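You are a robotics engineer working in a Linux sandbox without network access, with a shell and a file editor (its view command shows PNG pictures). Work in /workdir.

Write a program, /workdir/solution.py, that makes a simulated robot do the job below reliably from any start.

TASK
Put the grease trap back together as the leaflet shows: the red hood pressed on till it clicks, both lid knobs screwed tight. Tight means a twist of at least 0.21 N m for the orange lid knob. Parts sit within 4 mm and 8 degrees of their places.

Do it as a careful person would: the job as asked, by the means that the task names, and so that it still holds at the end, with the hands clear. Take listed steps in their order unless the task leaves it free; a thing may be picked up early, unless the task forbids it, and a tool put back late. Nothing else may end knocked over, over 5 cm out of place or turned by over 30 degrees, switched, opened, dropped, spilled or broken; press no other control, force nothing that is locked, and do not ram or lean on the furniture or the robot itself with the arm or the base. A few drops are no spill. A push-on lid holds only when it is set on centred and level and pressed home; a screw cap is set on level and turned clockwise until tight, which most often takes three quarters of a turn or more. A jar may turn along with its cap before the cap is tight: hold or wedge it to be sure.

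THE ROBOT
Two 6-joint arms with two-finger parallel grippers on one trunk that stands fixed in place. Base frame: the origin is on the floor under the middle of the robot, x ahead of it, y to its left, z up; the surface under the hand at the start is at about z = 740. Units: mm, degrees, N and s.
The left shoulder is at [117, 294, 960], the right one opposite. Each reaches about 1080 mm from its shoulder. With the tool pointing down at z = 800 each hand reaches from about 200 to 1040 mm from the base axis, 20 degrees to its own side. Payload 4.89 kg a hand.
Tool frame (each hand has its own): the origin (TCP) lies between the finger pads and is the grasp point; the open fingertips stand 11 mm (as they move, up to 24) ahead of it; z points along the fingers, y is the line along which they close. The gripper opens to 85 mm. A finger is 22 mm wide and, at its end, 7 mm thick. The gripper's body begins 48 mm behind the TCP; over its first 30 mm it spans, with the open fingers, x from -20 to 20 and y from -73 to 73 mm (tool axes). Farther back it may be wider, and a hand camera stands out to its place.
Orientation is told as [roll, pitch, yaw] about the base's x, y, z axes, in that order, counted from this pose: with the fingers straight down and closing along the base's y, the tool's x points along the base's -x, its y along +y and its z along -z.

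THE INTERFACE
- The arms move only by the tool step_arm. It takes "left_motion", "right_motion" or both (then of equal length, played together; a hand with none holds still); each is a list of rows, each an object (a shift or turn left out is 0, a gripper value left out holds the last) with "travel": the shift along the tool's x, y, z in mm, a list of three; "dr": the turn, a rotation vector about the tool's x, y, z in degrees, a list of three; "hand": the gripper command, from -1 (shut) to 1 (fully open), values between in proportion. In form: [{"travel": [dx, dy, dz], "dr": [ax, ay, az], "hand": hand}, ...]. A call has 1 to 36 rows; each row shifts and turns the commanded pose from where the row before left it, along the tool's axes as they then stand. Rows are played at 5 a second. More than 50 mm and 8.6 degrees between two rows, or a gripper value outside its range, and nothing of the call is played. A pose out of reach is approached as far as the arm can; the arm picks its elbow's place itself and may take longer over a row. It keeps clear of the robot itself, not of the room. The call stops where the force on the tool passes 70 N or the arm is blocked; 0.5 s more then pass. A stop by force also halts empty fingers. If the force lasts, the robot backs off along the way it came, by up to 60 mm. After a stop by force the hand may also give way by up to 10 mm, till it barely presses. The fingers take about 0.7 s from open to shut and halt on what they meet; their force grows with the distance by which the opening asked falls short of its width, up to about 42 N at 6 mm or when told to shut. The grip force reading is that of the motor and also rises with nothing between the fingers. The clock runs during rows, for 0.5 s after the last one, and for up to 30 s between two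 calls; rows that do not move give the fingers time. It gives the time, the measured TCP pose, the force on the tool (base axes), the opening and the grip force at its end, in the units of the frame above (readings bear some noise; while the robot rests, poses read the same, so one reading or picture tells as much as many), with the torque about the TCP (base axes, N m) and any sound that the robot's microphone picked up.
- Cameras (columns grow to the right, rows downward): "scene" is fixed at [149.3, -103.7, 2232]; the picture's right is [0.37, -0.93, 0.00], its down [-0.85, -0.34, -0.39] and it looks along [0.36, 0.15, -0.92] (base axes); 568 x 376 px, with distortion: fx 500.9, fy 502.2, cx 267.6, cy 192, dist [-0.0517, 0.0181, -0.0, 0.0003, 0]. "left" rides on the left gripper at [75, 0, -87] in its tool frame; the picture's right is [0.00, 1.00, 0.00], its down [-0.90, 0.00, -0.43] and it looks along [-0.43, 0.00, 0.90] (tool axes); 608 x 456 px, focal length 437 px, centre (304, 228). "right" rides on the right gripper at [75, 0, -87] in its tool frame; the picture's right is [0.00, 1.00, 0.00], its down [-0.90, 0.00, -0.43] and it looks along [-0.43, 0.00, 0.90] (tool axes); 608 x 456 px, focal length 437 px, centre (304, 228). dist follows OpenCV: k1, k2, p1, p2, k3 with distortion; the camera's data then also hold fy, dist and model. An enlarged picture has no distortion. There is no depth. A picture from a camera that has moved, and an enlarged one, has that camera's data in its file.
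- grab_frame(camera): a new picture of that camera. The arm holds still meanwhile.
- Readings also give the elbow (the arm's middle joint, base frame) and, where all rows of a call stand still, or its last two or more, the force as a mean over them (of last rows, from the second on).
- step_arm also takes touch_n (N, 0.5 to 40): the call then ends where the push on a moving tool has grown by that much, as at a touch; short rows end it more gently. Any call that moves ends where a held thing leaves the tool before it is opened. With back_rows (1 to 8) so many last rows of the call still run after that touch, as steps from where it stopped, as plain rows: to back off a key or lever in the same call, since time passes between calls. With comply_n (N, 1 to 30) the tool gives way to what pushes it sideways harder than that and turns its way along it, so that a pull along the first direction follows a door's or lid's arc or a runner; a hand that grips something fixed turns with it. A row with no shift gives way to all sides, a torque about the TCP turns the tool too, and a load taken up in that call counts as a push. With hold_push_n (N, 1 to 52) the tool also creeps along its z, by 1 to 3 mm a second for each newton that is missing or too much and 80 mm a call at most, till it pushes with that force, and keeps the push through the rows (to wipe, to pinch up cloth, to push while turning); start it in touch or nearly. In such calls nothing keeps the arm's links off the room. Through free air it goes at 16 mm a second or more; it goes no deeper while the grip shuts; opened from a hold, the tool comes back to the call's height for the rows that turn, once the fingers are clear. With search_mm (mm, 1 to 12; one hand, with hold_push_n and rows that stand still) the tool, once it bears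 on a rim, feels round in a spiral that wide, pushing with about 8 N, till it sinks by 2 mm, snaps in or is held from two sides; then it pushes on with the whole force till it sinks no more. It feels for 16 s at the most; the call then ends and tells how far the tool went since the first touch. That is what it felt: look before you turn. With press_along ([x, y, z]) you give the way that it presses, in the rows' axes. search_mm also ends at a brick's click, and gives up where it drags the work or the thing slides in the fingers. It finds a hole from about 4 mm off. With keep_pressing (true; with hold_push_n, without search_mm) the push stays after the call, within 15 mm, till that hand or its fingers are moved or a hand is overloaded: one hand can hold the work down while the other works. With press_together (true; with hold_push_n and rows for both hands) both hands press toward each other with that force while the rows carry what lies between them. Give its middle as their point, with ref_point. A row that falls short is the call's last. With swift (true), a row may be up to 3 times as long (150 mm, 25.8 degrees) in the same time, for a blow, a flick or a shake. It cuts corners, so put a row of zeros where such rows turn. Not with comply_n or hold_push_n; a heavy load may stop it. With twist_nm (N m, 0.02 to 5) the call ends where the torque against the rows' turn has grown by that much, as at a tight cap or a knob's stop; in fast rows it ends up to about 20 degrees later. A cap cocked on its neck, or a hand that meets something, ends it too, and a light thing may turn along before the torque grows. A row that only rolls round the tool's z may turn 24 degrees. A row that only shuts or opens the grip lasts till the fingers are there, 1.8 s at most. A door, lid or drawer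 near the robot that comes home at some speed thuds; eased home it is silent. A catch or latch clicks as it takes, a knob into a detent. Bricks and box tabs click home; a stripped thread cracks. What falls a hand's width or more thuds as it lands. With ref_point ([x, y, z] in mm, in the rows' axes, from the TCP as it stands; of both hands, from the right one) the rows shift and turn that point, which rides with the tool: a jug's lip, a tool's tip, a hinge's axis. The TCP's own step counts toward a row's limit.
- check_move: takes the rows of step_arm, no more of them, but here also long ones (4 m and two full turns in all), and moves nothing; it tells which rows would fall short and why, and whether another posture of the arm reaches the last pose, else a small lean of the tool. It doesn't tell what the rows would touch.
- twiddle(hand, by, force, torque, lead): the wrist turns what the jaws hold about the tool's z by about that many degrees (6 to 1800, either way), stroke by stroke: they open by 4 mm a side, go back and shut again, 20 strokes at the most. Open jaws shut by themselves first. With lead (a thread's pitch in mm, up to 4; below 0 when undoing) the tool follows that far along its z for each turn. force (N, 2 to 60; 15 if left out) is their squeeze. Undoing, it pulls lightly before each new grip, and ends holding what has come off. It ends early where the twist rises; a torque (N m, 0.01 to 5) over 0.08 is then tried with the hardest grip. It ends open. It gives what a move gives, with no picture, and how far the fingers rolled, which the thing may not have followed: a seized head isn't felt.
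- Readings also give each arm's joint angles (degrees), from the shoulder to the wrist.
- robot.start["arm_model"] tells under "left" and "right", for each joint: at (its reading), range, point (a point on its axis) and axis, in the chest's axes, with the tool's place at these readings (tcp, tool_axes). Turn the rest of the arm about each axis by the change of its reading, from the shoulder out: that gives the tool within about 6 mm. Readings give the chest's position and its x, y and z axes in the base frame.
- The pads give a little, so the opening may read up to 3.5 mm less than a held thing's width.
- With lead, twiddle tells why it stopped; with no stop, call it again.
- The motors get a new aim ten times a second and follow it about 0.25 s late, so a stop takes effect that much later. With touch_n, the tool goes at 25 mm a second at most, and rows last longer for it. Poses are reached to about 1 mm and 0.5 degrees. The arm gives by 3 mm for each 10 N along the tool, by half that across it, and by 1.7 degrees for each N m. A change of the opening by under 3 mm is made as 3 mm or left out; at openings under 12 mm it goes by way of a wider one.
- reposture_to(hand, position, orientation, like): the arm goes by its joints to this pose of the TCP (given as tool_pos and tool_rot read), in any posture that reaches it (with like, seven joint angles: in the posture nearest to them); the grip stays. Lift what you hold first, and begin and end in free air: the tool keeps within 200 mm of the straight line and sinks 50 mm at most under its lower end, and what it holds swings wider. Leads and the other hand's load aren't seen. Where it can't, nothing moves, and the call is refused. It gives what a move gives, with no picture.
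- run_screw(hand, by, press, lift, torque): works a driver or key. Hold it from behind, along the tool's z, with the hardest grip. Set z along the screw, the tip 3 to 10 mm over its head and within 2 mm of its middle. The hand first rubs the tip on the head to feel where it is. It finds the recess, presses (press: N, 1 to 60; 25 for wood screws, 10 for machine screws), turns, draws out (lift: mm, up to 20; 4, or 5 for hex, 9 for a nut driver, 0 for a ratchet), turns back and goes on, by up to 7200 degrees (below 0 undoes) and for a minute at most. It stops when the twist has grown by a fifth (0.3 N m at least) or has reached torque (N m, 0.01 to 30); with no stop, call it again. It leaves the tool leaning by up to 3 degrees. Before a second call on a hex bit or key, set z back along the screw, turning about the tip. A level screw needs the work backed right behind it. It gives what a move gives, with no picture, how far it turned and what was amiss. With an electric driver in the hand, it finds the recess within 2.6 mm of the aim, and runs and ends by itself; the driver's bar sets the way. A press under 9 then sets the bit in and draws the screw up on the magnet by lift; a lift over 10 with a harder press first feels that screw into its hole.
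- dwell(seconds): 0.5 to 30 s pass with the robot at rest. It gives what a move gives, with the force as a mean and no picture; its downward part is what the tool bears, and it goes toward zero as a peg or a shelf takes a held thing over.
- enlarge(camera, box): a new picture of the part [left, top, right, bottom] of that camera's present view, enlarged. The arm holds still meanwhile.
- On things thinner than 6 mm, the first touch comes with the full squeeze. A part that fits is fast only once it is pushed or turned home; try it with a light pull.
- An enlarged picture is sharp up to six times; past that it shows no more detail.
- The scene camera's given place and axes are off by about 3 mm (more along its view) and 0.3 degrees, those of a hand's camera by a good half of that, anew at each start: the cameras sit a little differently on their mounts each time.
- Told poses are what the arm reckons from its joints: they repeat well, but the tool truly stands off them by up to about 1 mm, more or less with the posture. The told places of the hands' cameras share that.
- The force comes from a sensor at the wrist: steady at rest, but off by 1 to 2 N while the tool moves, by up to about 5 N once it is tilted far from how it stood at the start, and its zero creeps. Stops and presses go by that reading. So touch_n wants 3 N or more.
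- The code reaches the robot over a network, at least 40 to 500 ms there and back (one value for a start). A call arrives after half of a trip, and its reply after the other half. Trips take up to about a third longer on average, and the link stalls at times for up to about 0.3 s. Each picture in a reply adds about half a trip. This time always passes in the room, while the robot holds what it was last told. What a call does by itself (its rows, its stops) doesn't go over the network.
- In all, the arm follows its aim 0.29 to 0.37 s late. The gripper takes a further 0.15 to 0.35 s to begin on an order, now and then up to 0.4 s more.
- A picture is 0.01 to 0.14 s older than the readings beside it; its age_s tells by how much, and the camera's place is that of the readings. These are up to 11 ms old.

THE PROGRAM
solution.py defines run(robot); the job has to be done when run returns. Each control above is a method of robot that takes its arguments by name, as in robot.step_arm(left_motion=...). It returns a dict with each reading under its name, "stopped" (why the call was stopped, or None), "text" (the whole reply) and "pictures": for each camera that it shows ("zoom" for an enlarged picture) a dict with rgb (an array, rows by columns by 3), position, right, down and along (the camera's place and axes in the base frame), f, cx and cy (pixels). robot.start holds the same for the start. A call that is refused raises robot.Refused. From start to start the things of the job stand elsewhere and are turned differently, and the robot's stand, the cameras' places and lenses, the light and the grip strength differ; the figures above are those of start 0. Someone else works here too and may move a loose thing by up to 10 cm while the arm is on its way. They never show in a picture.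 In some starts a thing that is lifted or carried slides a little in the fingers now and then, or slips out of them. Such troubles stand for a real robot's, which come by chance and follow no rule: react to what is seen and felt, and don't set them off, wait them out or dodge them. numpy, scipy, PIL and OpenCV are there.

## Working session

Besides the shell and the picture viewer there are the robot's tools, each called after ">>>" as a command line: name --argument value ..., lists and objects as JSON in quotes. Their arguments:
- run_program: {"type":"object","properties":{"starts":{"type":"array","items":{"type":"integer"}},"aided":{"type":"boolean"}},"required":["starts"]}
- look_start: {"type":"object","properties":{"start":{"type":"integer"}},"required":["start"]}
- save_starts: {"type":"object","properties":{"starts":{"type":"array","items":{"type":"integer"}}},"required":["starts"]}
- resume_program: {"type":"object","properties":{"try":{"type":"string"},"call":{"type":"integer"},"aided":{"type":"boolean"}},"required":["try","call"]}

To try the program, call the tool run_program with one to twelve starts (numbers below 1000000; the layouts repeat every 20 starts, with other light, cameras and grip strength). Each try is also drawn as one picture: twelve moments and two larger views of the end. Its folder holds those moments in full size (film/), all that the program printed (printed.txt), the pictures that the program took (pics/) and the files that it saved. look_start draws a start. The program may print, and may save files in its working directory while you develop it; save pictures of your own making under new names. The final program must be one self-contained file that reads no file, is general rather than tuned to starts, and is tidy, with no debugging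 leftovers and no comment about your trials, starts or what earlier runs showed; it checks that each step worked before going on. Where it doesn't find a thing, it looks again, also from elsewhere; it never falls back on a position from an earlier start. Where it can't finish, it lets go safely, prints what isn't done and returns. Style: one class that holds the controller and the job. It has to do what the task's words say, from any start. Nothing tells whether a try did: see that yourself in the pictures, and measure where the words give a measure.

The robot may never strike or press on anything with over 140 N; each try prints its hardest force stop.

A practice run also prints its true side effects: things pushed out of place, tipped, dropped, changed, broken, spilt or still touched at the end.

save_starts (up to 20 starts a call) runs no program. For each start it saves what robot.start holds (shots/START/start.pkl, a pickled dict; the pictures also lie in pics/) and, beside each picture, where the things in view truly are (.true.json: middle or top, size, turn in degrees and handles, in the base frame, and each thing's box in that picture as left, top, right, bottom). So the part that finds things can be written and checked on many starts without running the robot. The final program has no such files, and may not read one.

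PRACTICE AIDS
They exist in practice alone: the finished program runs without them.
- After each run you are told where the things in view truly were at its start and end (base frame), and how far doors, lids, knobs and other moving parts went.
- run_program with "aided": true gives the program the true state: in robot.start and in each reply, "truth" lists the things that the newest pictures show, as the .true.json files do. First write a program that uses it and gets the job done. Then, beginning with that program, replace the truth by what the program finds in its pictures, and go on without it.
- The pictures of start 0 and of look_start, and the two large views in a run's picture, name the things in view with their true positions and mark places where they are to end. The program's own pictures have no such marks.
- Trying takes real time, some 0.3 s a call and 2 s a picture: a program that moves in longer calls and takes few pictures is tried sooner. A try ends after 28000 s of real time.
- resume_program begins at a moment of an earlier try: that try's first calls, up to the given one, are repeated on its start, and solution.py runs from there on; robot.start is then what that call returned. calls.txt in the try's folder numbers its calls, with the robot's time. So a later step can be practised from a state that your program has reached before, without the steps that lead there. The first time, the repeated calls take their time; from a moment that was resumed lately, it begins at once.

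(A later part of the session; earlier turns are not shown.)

>>> run_program --starts '[1,4,5,6,10,13]' --aided true

```text
start 1: the program ran to its end; ended at 722 s after 299 calls; force stops 0; side effects: none; picture: runs/017_start1/film.png
truly, at the start (base frame, mm): steel grease trap middle [759.0, 53.0, 817.0], turned -174.0 degrees; yellow weir plate middle [764.0, 432.0, 800.0], turned -113.0 degrees; blue baffle middle [744.0, 386.0, 809.0], turned -113.0 degrees; green strainer basket middle [747.0, 270.0, 792.0], turned -81.0 degrees; white standpipe middle [666.0, 578.0, 769.0], turned -176.0 degrees; grey trap lid middle [720.0, -180.0, 759.0], turned 0.0 degrees; red pipe hood middle [597.0, 342.0, 753.0], turned 87.0 degrees; orange lid knob middle [563.0, 572.0, 748.0], turned -91.0 degrees; orange lid knob middle [792.0, -333.0, 748.0], turned 84.0 degrees; baffle stand middle [754.0, 409.0, 756.0], turned -113.0 degrees
truly, at the end (base frame, mm): steel grease trap middle [758.0, 53.0, 817.0], turned -174.0 degrees; grey trap lid middle [758.0, 53.0, 894.0], turned 6.0 degrees; orange lid knob middle [904.0, 68.0, 887.0], turned -163.0 degrees; orange lid knob middle [612.0, 38.0, 887.0], turned 81.0 degrees; red clip middle [650.0, 725.0, 752.0], turned -90.0 degrees
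The grease trap is back together.

start 4: the program ran to its end; ended at 841 s after 336 calls; force stops 0; side effects: none; picture: runs/017_start4/film.png
truly, at the start (base frame, mm): steel grease trap middle [538.0, -3.0, 817.0], turned 25.0 degrees; yellow weir plate middle [656.0, 276.0, 800.0], turned -86.0 degrees; blue baffle middle [660.0, 227.0, 809.0], turned -86.0 degrees; green strainer basket middle [739.0, 391.0, 792.0], turned 98.0 degrees; white standpipe middle [515.0, 260.0, 769.0], turned 116.0 degrees; grey trap lid middle [592.0, -301.0, 759.0], turned 13.0 degrees; red pipe hood middle [434.0, 345.0, 753.0], turned 19.0 degrees; orange lid knob middle [421.0, 420.0, 748.0], turned 6.0 degrees; orange lid knob middle [515.0, -478.0, 748.0], turned 150.0 degrees; baffle stand middle [658.0, 251.0, 756.0], turned -86.0 degrees; leaflet middle [868.0, 65.0, 873.0], turned -93.0 degrees; blue stacking post middle [640.0, 630.0, 775.0], turned -90.0 degrees
truly, at the end (base frame, mm): steel grease trap middle [538.0, -3.0, 817.0], turned 25.0 degrees; grey trap lid middle [537.0, -2.0, 894.0], turned 25.0 degrees; orange lid knob middle [404.0, -65.0, 887.0], turned -89.0 degrees; white roller middle [605.0, -835.0, 750.0], turned -90.0 degrees; white roller middle [595.0, -890.0, 750.0], turned -90.0 degrees
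Trouble: the blue baffle does not go onto its seat.
The grease trap is back together.

start 5: the program ran to its end; ended at 927 s after 348 calls; force stops 0; side effects: none; picture: runs/017_start5/film.png
truly, at the start (base frame, mm): steel grease trap middle [754.0, 91.0, 817.0], turned -16.0 degrees; yellow weir plate middle [805.0, 376.0, 800.0], turned -78.0 degrees; blue baffle middle [815.0, 327.0, 809.0], turned -78.0 degrees; green strainer basket middle [696.0, 526.0, 792.0], turned 1.0 degrees; white standpipe middle [519.0, -5.0, 769.0], turned 164.0 degrees; grey trap lid middle [795.0, -233.0, 759.0], turned 4.0 degrees; red pipe hood middle [594.0, 463.0, 753.0], turned 176.0 degrees; orange lid knob middle [637.0, 296.0, 748.0], turned -153.0 degrees; orange lid knob middle [767.0, -382.0, 748.0], turned 38.0 degrees
truly, at the end (base frame, mm): steel grease trap middle [754.0, 90.0, 817.0], turned -17.0 degrees; grey trap lid middle [755.0, 91.0, 894.0], turned -17.0 degrees; orange lid knob middle [613.0, 133.0, 887.0], turned -128.0 degrees; orange lid knob middle [895.0, 48.0, 887.0], turned 40.0 degrees
The grease trap is back together.

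start 6: the program ran to its end; ended at 799 s after 292 calls; force stops 0; side effects: none; picture: runs/017_start6/film.png
truly, at the start (base frame, mm): steel grease trap middle [753.0, -11.0, 817.0], turned -23.0 degrees; yellow weir plate middle [849.0, 272.0, 800.0], turned -91.0 degrees; blue baffle middle [848.0, 222.0, 809.0], turned -91.0 degrees; green strainer basket middle [952.0, 364.0, 792.0], turned -102.0 degrees; white standpipe middle [679.0, 189.0, 769.0], turned 114.0 degrees; grey trap lid middle [762.0, -360.0, 759.0], turned 9.0 degrees; red pipe hood middle [660.0, 358.0, 753.0], turned -20.0 degrees; orange lid knob middle [746.0, 370.0, 748.0], turned 114.0 degrees; orange lid knob middle [828.0, -519.0, 748.0], turned 24.0 degrees
truly, at the end (base frame, mm): steel grease trap middle [750.0, -11.0, 817.0], turned -23.0 degrees; grey trap lid middle [751.0, -11.0, 894.0], turned -24.0 degrees; orange lid knob middle [615.0, 47.0, 887.0], turned 51.0 degrees; orange lid knob middle [885.0, -69.0, 887.0], turned 35.0 degrees
The grease trap is back together.

start 10: the program ran to its end; ended at 778 s after 269 calls; force stops 0; side effects: none; picture: runs/017_start10/film.png
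truly, at the start (base frame, mm): steel grease trap middle [750.0, 19.0, 817.0], turned -96.0 degrees; yellow weir plate middle [697.0, 326.0, 800.0], turned -64.0 degrees; blue baffle middle [718.0, 281.0, 809.0], turned -64.0 degrees; green strainer basket middle [968.0, 464.0, 792.0], turned -11.0 degrees; white standpipe middle [598.0, -82.0, 769.0], turned -180.0 degrees; grey trap lid middle [778.0, -320.0, 759.0], turned 11.0 degrees; red pipe hood middle [866.0, 349.0, 753.0], turned 78.0 degrees; orange lid knob middle [653.0, 422.0, 748.0], turned 93.0 degrees; orange lid knob middle [638.0, -486.0, 748.0], turned 77.0 degrees; baffle stand middle [708.0, 303.0, 756.0], turned -64.0 degrees
truly, at the end (base frame, mm): steel grease trap middle [750.0, 19.0, 817.0], turned -96.0 degrees; grey trap lid middle [750.0, 19.0, 894.0], turned 84.0 degrees; orange lid knob middle [765.0, 165.0, 887.0], turned 47.0 degrees
Trouble: the standpipe is not where it was.
The grease trap is back together.

start 13: the program ran to its end; ended at 260 s after 123 calls; force stops 0; side effects: none; picture: runs/017_start13/film.png
truly, at the start (base frame, mm): steel grease trap middle [553.0, 521.0, 817.0], turned -38.0 degrees; yellow weir plate middle [404.0, 752.0, 800.0], turned -50.0 degrees; blue baffle middle [436.0, 714.0, 809.0], turned -50.0 degrees; green strainer basket middle [287.0, 860.0, 792.0], turned -98.0 degrees; white standpipe middle [279.0, 621.0, 769.0], turned 6.0 degrees; grey trap lid middle [770.0, 308.0, 759.0], turned 46.0 degrees; red pipe hood middle [472.0, 352.0, 753.0], turned 28.0 degrees; orange lid knob middle [215.0, 771.0, 748.0], turned -138.0 degrees; orange lid knob middle [830.0, 137.0, 748.0], turned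 28.0 degrees; blue stacking post middle [134.0, 955.0, 775.0], turned -45.0 degrees; blue stacking post middle [184.0, 1004.0, 775.0], turned -45.0 degrees; yellow divider middle [84.0, 998.0, 776.0], turned 45.0 degrees; red clip middle [88.0, 902.0, 752.0], turned -45.0 degrees; yellow divider middle [59.0, 1023.0, 776.0], turned 45.0 degrees; yellow divider middle [33.0, 1049.0, 776.0], turned 45.0 degrees; divider stand middle [46.0, 1036.0, 753.0], turned -45.0 degrees
truly, at the end (base frame, mm): steel grease trap middle [553.0, 521.0, 817.0], turned -38.0 degrees; yellow weir plate middle [404.0, 752.0, 800.0], turned -50.0 degrees; blue baffle middle [436.0, 714.0, 809.0], turned -50.0 degrees; green strainer basket middle [287.0, 860.0, 792.0], turned -98.0 degrees; white standpipe middle [279.0, 621.0, 769.0], turned 6.0 degrees; grey trap lid middle [770.0, 308.0, 759.0], turned 46.0 degrees; red pipe hood middle [472.0, 352.0, 753.0], turned 28.0 degrees; orange lid knob middle [215.0, 771.0, 748.0], turned -138.0 degrees; orange lid knob middle [830.0, 137.0, 748.0], turned 28.0 degrees; baffle stand middle [420.0, 733.0, 756.0], turned -50.0 degrees; leaflet middle [730.0, 760.0, 873.0], turned -45.0 degrees
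Trouble: the fingers did not close on the standpipe.
Trouble: the fingers did not close on the standpipe.
Trouble: the fingers did not close on the standpipe.
Trouble: the fingers did not close on the standpipe.
Trouble: the fingers did not close on the standpipe.
Trouble: the fingers did not close on the standpipe.
Trouble: the fingers did not close on the standpipe.
Not done: standpipe, hood, blue baffle, yellow weir plate, basket, lid, lid knob, lid knob
```

```bash
cd /workdir; ls; ls runs | tail -20; wc -l src/*.py; cat tmp/sum.sh; cat build.sh
```

```text
base.py
build.sh
pics
runs
shots
solution.py
src
start0
tmp
004_start0
005_start0
006_start0
007_start0
008_start0
009_start0
010_start0
011_start0
012_start3
013_start3
014_start3
015_start0
015_start2
016_start0
017_start1
017_start10
017_start13
017_start4
017_start5
017_start6
  243 src/a_shapes.py
  206 src/b_vision.py
   77 src/c_arm.py
  502 src/d_job.py
   79 src/z_dev.py
 1107 total
#!/bin/bash
for d in runs/$1_start*; do echo "== $d $(tail -1 $d/calls.txt | cut -c1-30)"; grep -E "^(PRINT|RETRY|SPIRAL|SEARCH|TIGHT)|slid -?[1-9]|looks [23]|heard|lean [1-9]" $d/log.txt | grep -v "hold_push_n': 28.*snap" | cut -c1-${2:-150} | head -${3:-25}; done
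#!/bin/bash
cd /workdir
cat src/a_shapes.py src/b_vision.py src/c_arm.py src/d_job.py > solution.py
[ "$1" = dev ] && cat src/z_dev.py >> solution.py
[ -n "$2" ] && cat "$2" >> solution.py
python3 -c "import ast;ast.parse(open('solution.py').read())" && wc -l solution.py
```

```bash
cd /workdir; cat src/d_job.py
```

```text
# ---------------------------------------------------------------- the job

ATTEMPTS = 7
FOUND, SURE = 0.5, 0.75
NUDGES = ((0, 0), (1.3, 0), (-1.3, 0))
TWIST_AIMED, TWIST_NEEDED = 0.38, 0.29


class Trouble(Exception):
    """A step didn't work out."""


class GreaseTrapJob:
    """An item is a thing on the table: its pose there and, once it is put in, its seat in the trap.
    A plan tells how one hand takes an item and sets it on its seat."""

    def __init__(self, robot):
        self.robot = robot
        self.readings = robot.start
        self.aim = {hand: self.tool(hand) for hand in HANDS}
        self.camera_shift = {}
        self.parked = set()
        self.carrying = None
        self.clicked = False
        self.stand = None
        self.trap, *self.items = [SimpleNamespace(thing=thing, pose=None, seat=None, is_lost=False)
                                  for thing in (TRAP, *PARTS, KNOB)]

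    def run(self):
        to_do = list(self.items)
        try:
            self.persist(self.survey)
            for item in self.items:
                plan = self.persist(self.place, item)
                if item.thing is HOOD:
                    self.persist(self.press_hood, plan)
                if item.thing is KNOB:
                    self.persist(self.screw_knob, plan)
                to_do.pop(0)
            print("The grease trap is back together.")
        except Trouble:
            print("Not done:", ", ".join(item.thing.name for item in to_do))
        for hand in HANDS:
            with suppress(Trouble):
                self.persist(self.park, hand)

    def persist(self, step, *arguments):
        """Does a step; after trouble, lets go safely and tries again."""
        for _ in range(ATTEMPTS):
            try:
                return step(*arguments)
            except Trouble as trouble:
                print(f"Trouble: {trouble}.")
                self.put_back()
        raise Trouble("out of attempts")

    # ------------------------------------------------------------ moving

    def tool(self, hand):
        pose = rigid(self.readings[f"{hand}_tool_pos"])
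        pose[:3, :3] = Rotation.from_euler("xyz", self.readings[f"{hand}_tool_rot"], degrees=True).as_matrix()
        return pose @ pointing_down()

    def width(self, hand):
        return self.readings[f"{hand}_grip_width"]

    def is_gripping(self, plan):
        return abs(self.width(plan.hand) - plan.thing.width) < 3.5

    def step(self, hand, rows, **options):
        self.parked.discard(hand)
        try:
            self.readings = self.robot.step_arm(**{f"{hand}_motion": rows}, **options)
        except self.robot.Refused as refusal:
            raise Trouble(refusal) from refusal
        self.clicked |= any(sound in str(self.readings.get("heard")) for sound in ("snap", "click"))
        return self.readings["stopped"]

    def track(self, hand, expected=None):
        """Keeps account of the commanded pose, round which the measured one scatters."""
        pose = self.tool(hand)
        if expected is not None:
            miss = inv(expected) @ pose
            if norm(miss[:3, 3]) < 1.8 and norm(turn_of(miss)) < 0.9:
                pose = expected @ rigid(0.3 * miss[:3, 3], 0.3 * turn_of(miss))
        self.aim[hand] = pose

    def follow(self, hand, path, opening=None, opening_row=0, **guard):
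        """Plays a path of poses, one a row. Tells whether a guard ended it early."""
        path = (path or [self.aim[hand]])
        path = path + path[-1:] * 2
        for first in range(0, len(path), 36):
            poses = path[first:first + 36]
            moves = [inv(a) @ b for a, b in zip([self.aim[hand]] + poses, poses)]
            rows = [{"travel": move[:3, 3].round(3).tolist(), "dr": turn_of(move).round(3).tolist()} for move in moves]
            if opening is not None and 0 <= opening_row - first < 36:
                rows[opening_row - first]["hand"] = 2 * opening / OPEN - 1
            stopped = self.step(hand, rows, **guard)
            self.track(hand, None if stopped else poses[-1])
            if self.carrying and not self.is_gripping(self.carrying):
                raise Trouble(f"the {self.carrying.thing.name} left the fingers")
            if stopped and not guard:
                raise Trouble(stopped)
            if stopped:
                return True
        return False

    def move(self, hand, goal, step=25.0, **options):
        return self.follow(hand, between(self.aim[hand], goal, step), **options)

    def travel(self, hand, goal, opening=None):
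        """Goes to the goal with the other hand out of the way."""
        self.park(HANDS[hand == "left"])
        self.fly(hand, goal, opening)

    def fly(self, hand, goal, opening=None):
        """Goes to the goal, or as near as the arm reaches, over the top of everything."""
        low = CLEAR_HEIGHT + (self.carrying.grasp[2, 3] if self.carrying else 25)
        up, over = (raised(pose, max(0.0, low - pose[2, 3])) for pose in (self.aim[hand], goal))
        rise, path = between(self.aim[hand], up, 30), [self.aim[hand]]
        for pose in rise + sweep(hand, up, over, 42) + between(over, goal, 30):
            path += between(path[-1], within_reach(hand, pose), 49, 8.5)
        self.follow(hand, path[1:], opening, len(rise))

    def park(self, hand):
        if hand not in self.parked:
            self.fly(hand, lookout(hand, 40, 460), OPEN)
            self.parked.add(hand)

    def set_opening(self, hand, opening):
        self.step(hand, [{"hand": 2 * opening / OPEN - 1}])

    def push_down(self, hand, force, **options):
        down = self.tool(hand)[:3, :3].T @ -UP
        self.step(hand, [{}] * 8, hold_push_n=force, press_along=down.tolist(), **options)
        self.track(hand)

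    # ------------------------------------------------------------ looking

    def look(self, hand):
        picture = self.robot.grab_frame(camera=hand)["pictures"][hand]
        tool = rigid(self.readings[f"{hand}_tool_pos"])
        tool[:3, :3] = np.array([picture["right"], picture["down"], picture["along"]]).T @ CAMERA[:3, :3].T
        covers = [apply(tool, corners(solid)) for solid in finger_boxes(self.width(hand))]
        view = make_view(picture, tool @ CAMERA @ self.camera_shift.get(hand, np.eye(4)), covers)
        view.tool = tool
        return view

    def put_in(self):
        return [(item.thing, item.seat) for item in self.items if item.seat is not None]

    def landmark(self):
        """What now shows of the trap, and the pose of that in the trap."""
        if any(thing is LID for thing, _ in self.put_in()):
            return LID, LID.seat
        return screened(TRAP, np.eye(4), self.put_in()), np.eye(4)

    def candidates(self, view, item, near=None):
        """Where the item may be in a view, as pairs of score and pose, best first."""
        thing, offset = self.landmark() if item is self.trap else (item.thing, np.eye(4))
        found = find(view, thing, TABLE + item.thing.foot + offset[2, 3], near)
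        if near is not None:
            found.append(rate(view, thing, fit(thing, near @ offset, [view], STANDING)))
        found = [(score, pose @ inv(offset)) for score, pose in found if score >= FOUND]
        if item is not self.trap:
            taken = [(self.trap.pose, np.array([box(150, 85, 0, RIM)]))]
            taken += [(twin.pose, twin.thing.solids) for twin in self.items if twin is not item
                      and twin.thing is item.thing and twin.pose is not None and twin.seat is None]
            found = [(score, pose) for score, pose in found
                     if apart(pose, self.trap.pose) < 750 and clearance([raised(pose, 5)[:3, 3]], taken) > 0]
        elif thing is LID:
            found = [(score, nearest_way(pose, item.pose)) for score, pose in found]
        return sorted(found, key=lambda pair: -pair[0])

    def survey(self):
        """Looks over the table with both hands and finds the trap and every part."""
        views = []
        for hand, bearing in itertools.product(HANDS, (-35, 5, 45)):
            self.travel(hand, lookout(hand, bearing, 440, lean=10), OPEN)
            views.append(self.look(hand))
        for item in [self.trap] + self.items:
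            found = [pair for view in views for pair in self.candidates(view, item)]
            score, item.pose = max(found, key=lambda pair: pair[0], default=(0, None))
            if score < SURE:
                self.search(item)
        one, other = (item.pose for item in self.items if item.thing.foot)
        self.stand = upright((*(one + other)[:2, 3] / 2, TABLE), yaw_of(one))

    def search(self, item):
        """Finds an item: first round the place where it was last seen, then all over the table."""
        if item.pose is not None and self.inspect(item, item.pose):
            return
        for (distance, lean), hand, bearing in itertools.product(((500, 18), (380, 0)), HANDS, (-50, -15, 20, 55)):
            self.travel(hand, lookout(hand, bearing, distance, lean), OPEN)
            if any(self.inspect(item, pose) for _, pose in self.candidates(self.look(hand), item)[:2]):
                return
        raise Trouble(f"the {item.thing.name} is nowhere to be seen")

    def inspect(self, item, near):
        """Looks for the item round a pose, from up to three sides; tells whether it is there."""
        hand = min(HANDS, key=lambda hand: apart(near, rigid(shoulder(hand))) + 100 * (hand in self.parked))
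        height = 240 + 0.5 * (item.thing.top + item.thing.solids[..., 0].max())
        for roll in (0, 70, -70):
            self.travel(hand, viewpoint(hand, near, height, 30, roll), OPEN)
            found = self.candidates(self.look(hand), item, near)
            if found and found[0][0] >= (0.62 if roll else SURE):
                item.pose, item.is_lost = found[0][1], False
                return True
        return False

    def lose(self, item):
        item.is_lost = True
        raise Trouble(f"the {item.thing.name} is not where it was")

    def calibrate(self, hand):
        """Finds how the camera truly sits on the hand, from views of the trap with the wrist turned."""
        views = []
        for back, height, roll in ((170, 350, 0), (0, 390, -115), (0, 390, 0), (0, 390, 115)):
            self.travel(hand, viewpoint(hand, self.trap.pose, height, back, roll), OPEN)
            views.append(self.look(hand))
        thing, offset = self.landmark()
        found = [pair for view in views for pair in self.candidates(view, self.trap, self.trap.pose)]
        _, pose = max(found, key=lambda pair: pair[0], default=(0, self.trap.pose))
        result = fit(thing, pose @ offset, views, STANDING, (12, 8, 5, 3, 2, 1.5), CAMERA_PLAY)
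        if result.support < 0.6:
            self.lose(self.trap)
        self.camera_shift[hand], self.trap.pose = result.shift, result.pose @ inv(offset)

    def sight_trap(self, view):
        """Brings the trap's pose up to date: it stands loose on the table."""
        thing, offset = self.landmark()
        result = fit(thing, self.trap.pose @ offset, [view], NEARLY_KNOWN)
        if result.support > 0.65:
            self.trap.pose = result.pose @ inv(offset)
        elif found := self.candidates(view, self.trap, self.trap.pose):
            self.trap.pose = found[0][1]
        else:
            self.lose(self.trap)

    def sight_stud(self, view, seat):
        """Corrects the trap's pose by the stud under a knob's seat, round which the lid has some play."""
        expected = self.trap.pose @ rigid((*seat[:2, 3], LID_TOP))
        result = fit(STUD, expected, [view], NEARLY_KNOWN, (4, 3, 2, 1.5))
        if result.support > 0.7 and apart(result.pose, expected) < 2.5:
            self.trap.pose = rigid((result.pose - expected)[:3, 3]) @ self.trap.pose

    def sight_held(self, view, plan):
        """Takes account of how far the held part has slid down in the fingers."""
        seen = view.tool @ plan.seen
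        results = [fit(plan.thing, raised(seen, -depth), [view], SLIDING, (4, 2))
                   for depth in np.arange(-2, plan.thing.top - plan.thing.tips, 2)]
        best = max(results, key=lambda result: result.support - abs(result.pose[2, 3] - seen[2, 3]) / 100)
        slide = rigid((inv(seen) @ best.pose)[2, 3] * UP)
        if abs(slide[2, 3]) > 1.2:
            plan.held, plan.seen = plan.held @ slide, plan.seen @ slide

    def sits(self, hand, item, seat):
        """Looks, from up to three sides, whether a part sits on that seat."""
        around = [(thing, at) for thing, at in [(TRAP, np.eye(4))] + self.put_in() if not thing.is_round]
        thing = screened(item.thing, seat, [pair for pair in around if pair[0] is not item.thing])
        expected = self.trap.pose @ seat
        overhead = rigid((expected - self.aim[hand])[:3, 3] * (1, 1, 0) + (TABLE + 280 - self.aim[hand][2, 3]) * UP)
        for goal in (overhead @ self.aim[hand], *(viewpoint(hand, expected, 330, 0, roll) for roll in (-50, 50))):
            self.travel(hand, goal, OPEN)
            view = self.look(hand)
            score, pose = rate(view, thing, fit(thing, expected, [view], ANY_HEIGHT))
            error = inv(expected) @ pose
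            if score > FOUND and apart(pose, expected) < 4 and abs(error[2, 3]) < 4 and abs(yaw_of(error)) < 4:
                return True
        return False

    # ------------------------------------------------------------ planning

    def obstacles(self, item):
        return [(self.trap.pose, TRAP.solids), (self.stand, STAND)] + [
            (other.pose if other.seat is None else self.trap.pose @ other.seat, other.thing.solids)
            for other in self.items if other is not item]

    def free_seats(self, thing):
        if thing is not KNOB:
            return [thing.seat]
        seats = [rigid((side * STUD_X, 0, 0)) @ KNOB.seat for side in (-1, 1)]
        return [seat for seat in seats if all(apart(seat, taken) > 1 for _, taken in self.put_in())]

    def best_turn(self, hand, item, pose, grasp, opening, needed_rise):
        """The cost and the turn of the best way round to have the hand on a part at that pose."""
        points, around = hand_points(opening), self.obstacles(item)
        best = (np.inf, 0)
        for turn in range(0, 360, 10 if item.thing.is_round else 180):
            tool = pose @ upright(yaw=turn) @ grasp
            cost = effort(hand, tool, needed_rise, CLEAR_HEIGHT - pose[2, 3])
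            if cost < best[0]:
                room = clearance(apply(tool, points), around)
                best = min(best, (cost + max(0.0, 14 - room) / 3 + 20 * (room < 1), turn))
        return best

    def plan(self, item):
        """Chooses the hand, its lean and which way round it takes and sets the part."""
        thing, options = item.thing, []
        for hand, lean, seat in itertools.product(HANDS, range(0, 31, 6), self.free_seats(thing)):
            grasp = grasp_of(thing, lean)
            take_cost, take_turn = self.best_turn(hand, item, item.pose, grasp, thing.width + thing.margin, 40)
            set_cost, set_turn = self.best_turn(hand, item, self.trap.pose @ seat, grasp, thing.width + LET_GO,
                                                hover_height(thing))
            change_cost = 0.5 * (hand in self.parked) + 0.5 * (hand not in self.camera_shift)
            options.append(SimpleNamespace(
                cost=take_cost + set_cost + change_cost + lean / 4, item=item, thing=thing, hand=hand, grasp=grasp,
                source=item.pose @ upright(yaw=take_turn), seat=seat, target=seat @ upright(yaw=set_turn)))
        best = min(options, key=lambda option: option.cost)
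        if best.cost == np.inf:
            raise Trouble(f"no hand can bring the {thing.name} to its place")
        return best

    # ------------------------------------------------------------ taking and setting

    def place(self, item):
        """Takes a part from the table and sets it on its seat."""
        for lost in (self.trap, item):
            if lost.is_lost:
                self.search(lost)
        plan = self.plan(item)
        if plan.hand not in self.camera_shift:
            self.calibrate(plan.hand)
        if item.thing is LID:  # Once it is held, the lid hides the trap.
            self.travel(plan.hand, viewpoint(plan.hand, self.trap.pose, 390), OPEN)
            self.sight_trap(self.look(plan.hand))
        self.take(plan)
        self.insert(plan)
        self.let_go(plan)
        if not self.sits(plan.hand, item, plan.seat):
            self.lose(item)
        item.seat = plan.seat
        return plan

    def take(self, plan):
        """Comes down on a part, looking twice on the way whether it is still there, and grips it."""
        hand, thing = plan.hand, plan.thing
        over = thing.top - thing.tips + 12
        grip = plan.source @ plan.grasp
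        self.travel(hand, raised(grip, max(over + 30, CLEAR_HEIGHT + 25 - grip[2, 3])), OPEN)
        self.sight_source(plan)
        self.descend(hand, between(self.aim[hand], raised(plan.source @ plan.grasp, over), 5), thing.width + thing.margin)
        self.sight_source(plan)
        grip = plan.source @ plan.grasp
        self.follow(hand, arrival(self.aim[hand], raised(grip, over - 4)))
        self.descend(hand, between(self.aim[hand], grip, 4))
        self.set_opening(hand, SHUT)
        self.carrying = plan
        if not self.is_gripping(plan):
            raise Trouble(f"the fingers did not close on the {thing.name}")
        view = self.look(hand)
        plan.taken_at, plan.held = view.tool, centred(inv(view.tool) @ plan.source)
        plan.seen = inv(view.tool) @ fit(thing, view.tool @ plan.held, [view], IN_HAND, (5, 3, 2)).pose

    def sight_source(self, plan):
        found = self.candidates(self.look(plan.hand), plan.item, plan.source)
        if found:
            plan.item.pose = found[0][1]
        if not found or apart(plan.item.pose, plan.source) > 12:
            self.lose(plan.item)
        plan.source = nearest_way(plan.item.pose, plan.source, plan.thing.is_round)

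    def descend(self, hand, path, opening=None):
        if self.follow(hand, path, opening, touch_n=6):
            raise Trouble(f"the {hand} hand met something on its way down")

    def tool_at_seat(self, plan):
        return self.trap.pose @ plan.target @ inv(plan.held)

    def short_of_seat(self, plan):
        return (self.tool(plan.hand) - self.tool_at_seat(plan))[2, 3]

    def line_up(self, plan):
        """Measures the held part and the trap from high over the seat."""
        goal = self.tool_at_seat(plan)
        self.travel(plan.hand, raised(goal, max(CLEAR_HEIGHT + plan.grasp[2, 3], TABLE + 270) - goal[2, 3]))
        view = self.look(plan.hand)
        self.sight_held(view, plan)
        if plan.thing is not LID:
            hide(view, [apply(view.tool @ plan.held, corners(solid + [[-2], [2]])) for solid in plan.thing.solids])
            self.sight_trap(view)
        if plan.thing is KNOB:
            self.sight_stud(view, plan.seat)

    def insert(self, plan):
        """Lowers the held part till it rests on its seat; if it catches, tries again a little aside."""
        hand, thing = plan.hand, plan.thing
        way_in = thing.entry - plan.seat[2, 3]
        for nudge in NUDGES:
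            self.line_up(plan)
            goal = rigid((self.trap.pose @ plan.seat)[:3, :2] @ nudge) @ self.tool_at_seat(plan)
            self.follow(hand, arrival(self.aim[hand], raised(goal, hover_height(thing))))
            path = [self.aim[hand]]
            for height, step in ((way_in + 4, 5), (max(way_in - 9, 4), 1.2), (4, 5), (-7, 1.2)):
                path += between(path[-1], raised(goal, height), step)
            self.follow(hand, path[1:], touch_n=4)
            if self.short_of_seat(plan) > 2.5:
                self.sight_held(self.look(hand), plan)
            if self.short_of_seat(plan) > 2.5 and thing.is_round:
                self.push_down(hand, 10, search_mm=3)
            if -6 < self.short_of_seat(plan) < 3.5:
                plan.rest = self.tool(hand) @ plan.held
                return
        raise Trouble(f"the {thing.name} does not go onto its seat")

    def let_go(self, plan):
        self.carrying = None
        self.set_opening(plan.hand, plan.thing.width + LET_GO)
        self.track(plan.hand)
        self.move(plan.hand, within_reach(plan.hand, raised(self.aim[plan.hand], plan.thing.top - plan.thing.tips + 10)), 10)

    def put_back(self):
        """Sets a held part down where it was taken; a hand that has lost it just opens."""
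        plan = self.carrying
        if plan and self.is_gripping(plan):
            with suppress(Trouble):
                self.travel(plan.hand, raised(plan.taken_at, 45))
                self.move(plan.hand, raised(plan.taken_at, -3), 3, touch_n=4)
        if plan:
            with suppress(Trouble):
                self.let_go(plan)

    # ------------------------------------------------------------ pressing and screwing

    def press_hood(self, plan):
        """Presses on the middle of the hood with the shut fingers till it clicks."""
        hand, lean = plan.hand, lean_of(plan.grasp)
        fingertips = rigid((FINGER_HALF_WIDTH * (lean > 1), 0, fingertip(SHUT)))
        on_top = raised(self.trap.pose @ plan.target, HOOD.top) @ pointing_down(lean=lean) @ inv(fingertips)
        self.travel(hand, raised(on_top, 35), SHUT)
        self.move(hand, raised(on_top, -4), 2.5, touch_n=4)
        for force in (28, 38, 48):
            self.push_down(hand, force)
            if self.clicked:
                break
        self.move(hand, raised(on_top, 30), 10)
        if not self.clicked:
            raise Trouble("the hood did not click")

    def screw_knob(self, plan):
        """Turns a knob clockwise, stroke by stroke, till it is tight."""
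        hand, lid_top = plan.hand, self.trap.pose[2, 3] + LID_TOP
        knob = upright(plan.rest[:3, 3], yaw_of(self.trap.pose @ plan.target))

        def tool_at(turn, sink=0.0):
            return raised(knob, -min(sink, max(0.0, knob[2, 3] - lid_top))) @ upright(yaw=turn) @ plan.grasp

        first, last = self.stroke_ends(plan, tool_at)
        self.travel(hand, raised(tool_at(first), 25), KNOB.width + LET_GO)
        self.descend(hand, between(self.aim[hand], tool_at(first), 4))
        for _ in range(4 + 2000 // (first - last + 8)):
            self.set_opening(hand, SHUT)
            if not self.is_gripping(plan):
                raise Trouble("the fingers did not close on the lid knob")
            end = self.stroke(hand, knob, lambda turn: tool_at(turn, THREAD_PITCH * (first - turn) / 360), first, last)
            knob = tool_at(0, THREAD_PITCH * (first - end) / 360) @ inv(plan.grasp)
            loaded = self.twist(hand, knob)
            self.set_opening(hand, KNOB.width + LET_GO)
            if loaded - self.twist(hand, knob) > TWIST_NEEDED:
                break
            self.follow(hand, [tool_at(turn) for turn in np.linspace(end, first, int((first - end) / 7.5) + 2)])
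        else:
            raise Trouble("the lid knob does not get tight")
        self.let_go(plan)
        if not self.sits(hand, plan.item, rigid((*plan.seat[:2, 3], LID_TOP))):
            raise Trouble("the lid knob is not down on the lid")

    def stroke_ends(self, plan, tool_at):
        """The turns, counter-clockwise and clockwise, between which the hand can hold the knob."""
        points, around = hand_points(KNOB.width + LET_GO), self.obstacles(plan.item)

        def is_free(turn):
            tool = tool_at(turn)
            return effort(plan.hand, tool, 25, 25) < np.inf and clearance(apply(tool, points), around) > 1

        return [way * 8 * len(list(itertools.takewhile(is_free, range(way * 8, way * 360, way * 8))))
                for way in (1, -1)]

    def stroke(self, hand, knob, tool_at, first, last):
        """Turns briskly till the knob resists, then in small steps while the twist grows; gives the turn reached."""
        if not self.follow(hand, [tool_at(turn) for turn in range(first - 8, last - 1, -8)], twist_nm=0.1):
            return last
        middle = (first + last) / 2
        turn, twists = middle + wrap(yaw_of(self.aim[hand]) - yaw_of(knob) - middle), [-np.inf] * 7
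        while turn - 4 >= last:
            turn -= 4
            self.follow(hand, [tool_at(turn)])
            twists.append(self.twist(hand, knob))
            if twists[-1] > TWIST_AIMED or twists[-1] < twists[-8] + 0.03:
                break
        return turn

    def twist(self, hand, knob):
        """The torque on the hand about the knob's axis."""
        lever = (self.tool(hand) - knob)[:3, 3] / 1000
        return self.readings[f"{hand}_wrist_torque"][2] + np.cross(lever, self.readings[f"{hand}_force"])[2]


def run(robot):
    GreaseTrapJob(robot).run()
```

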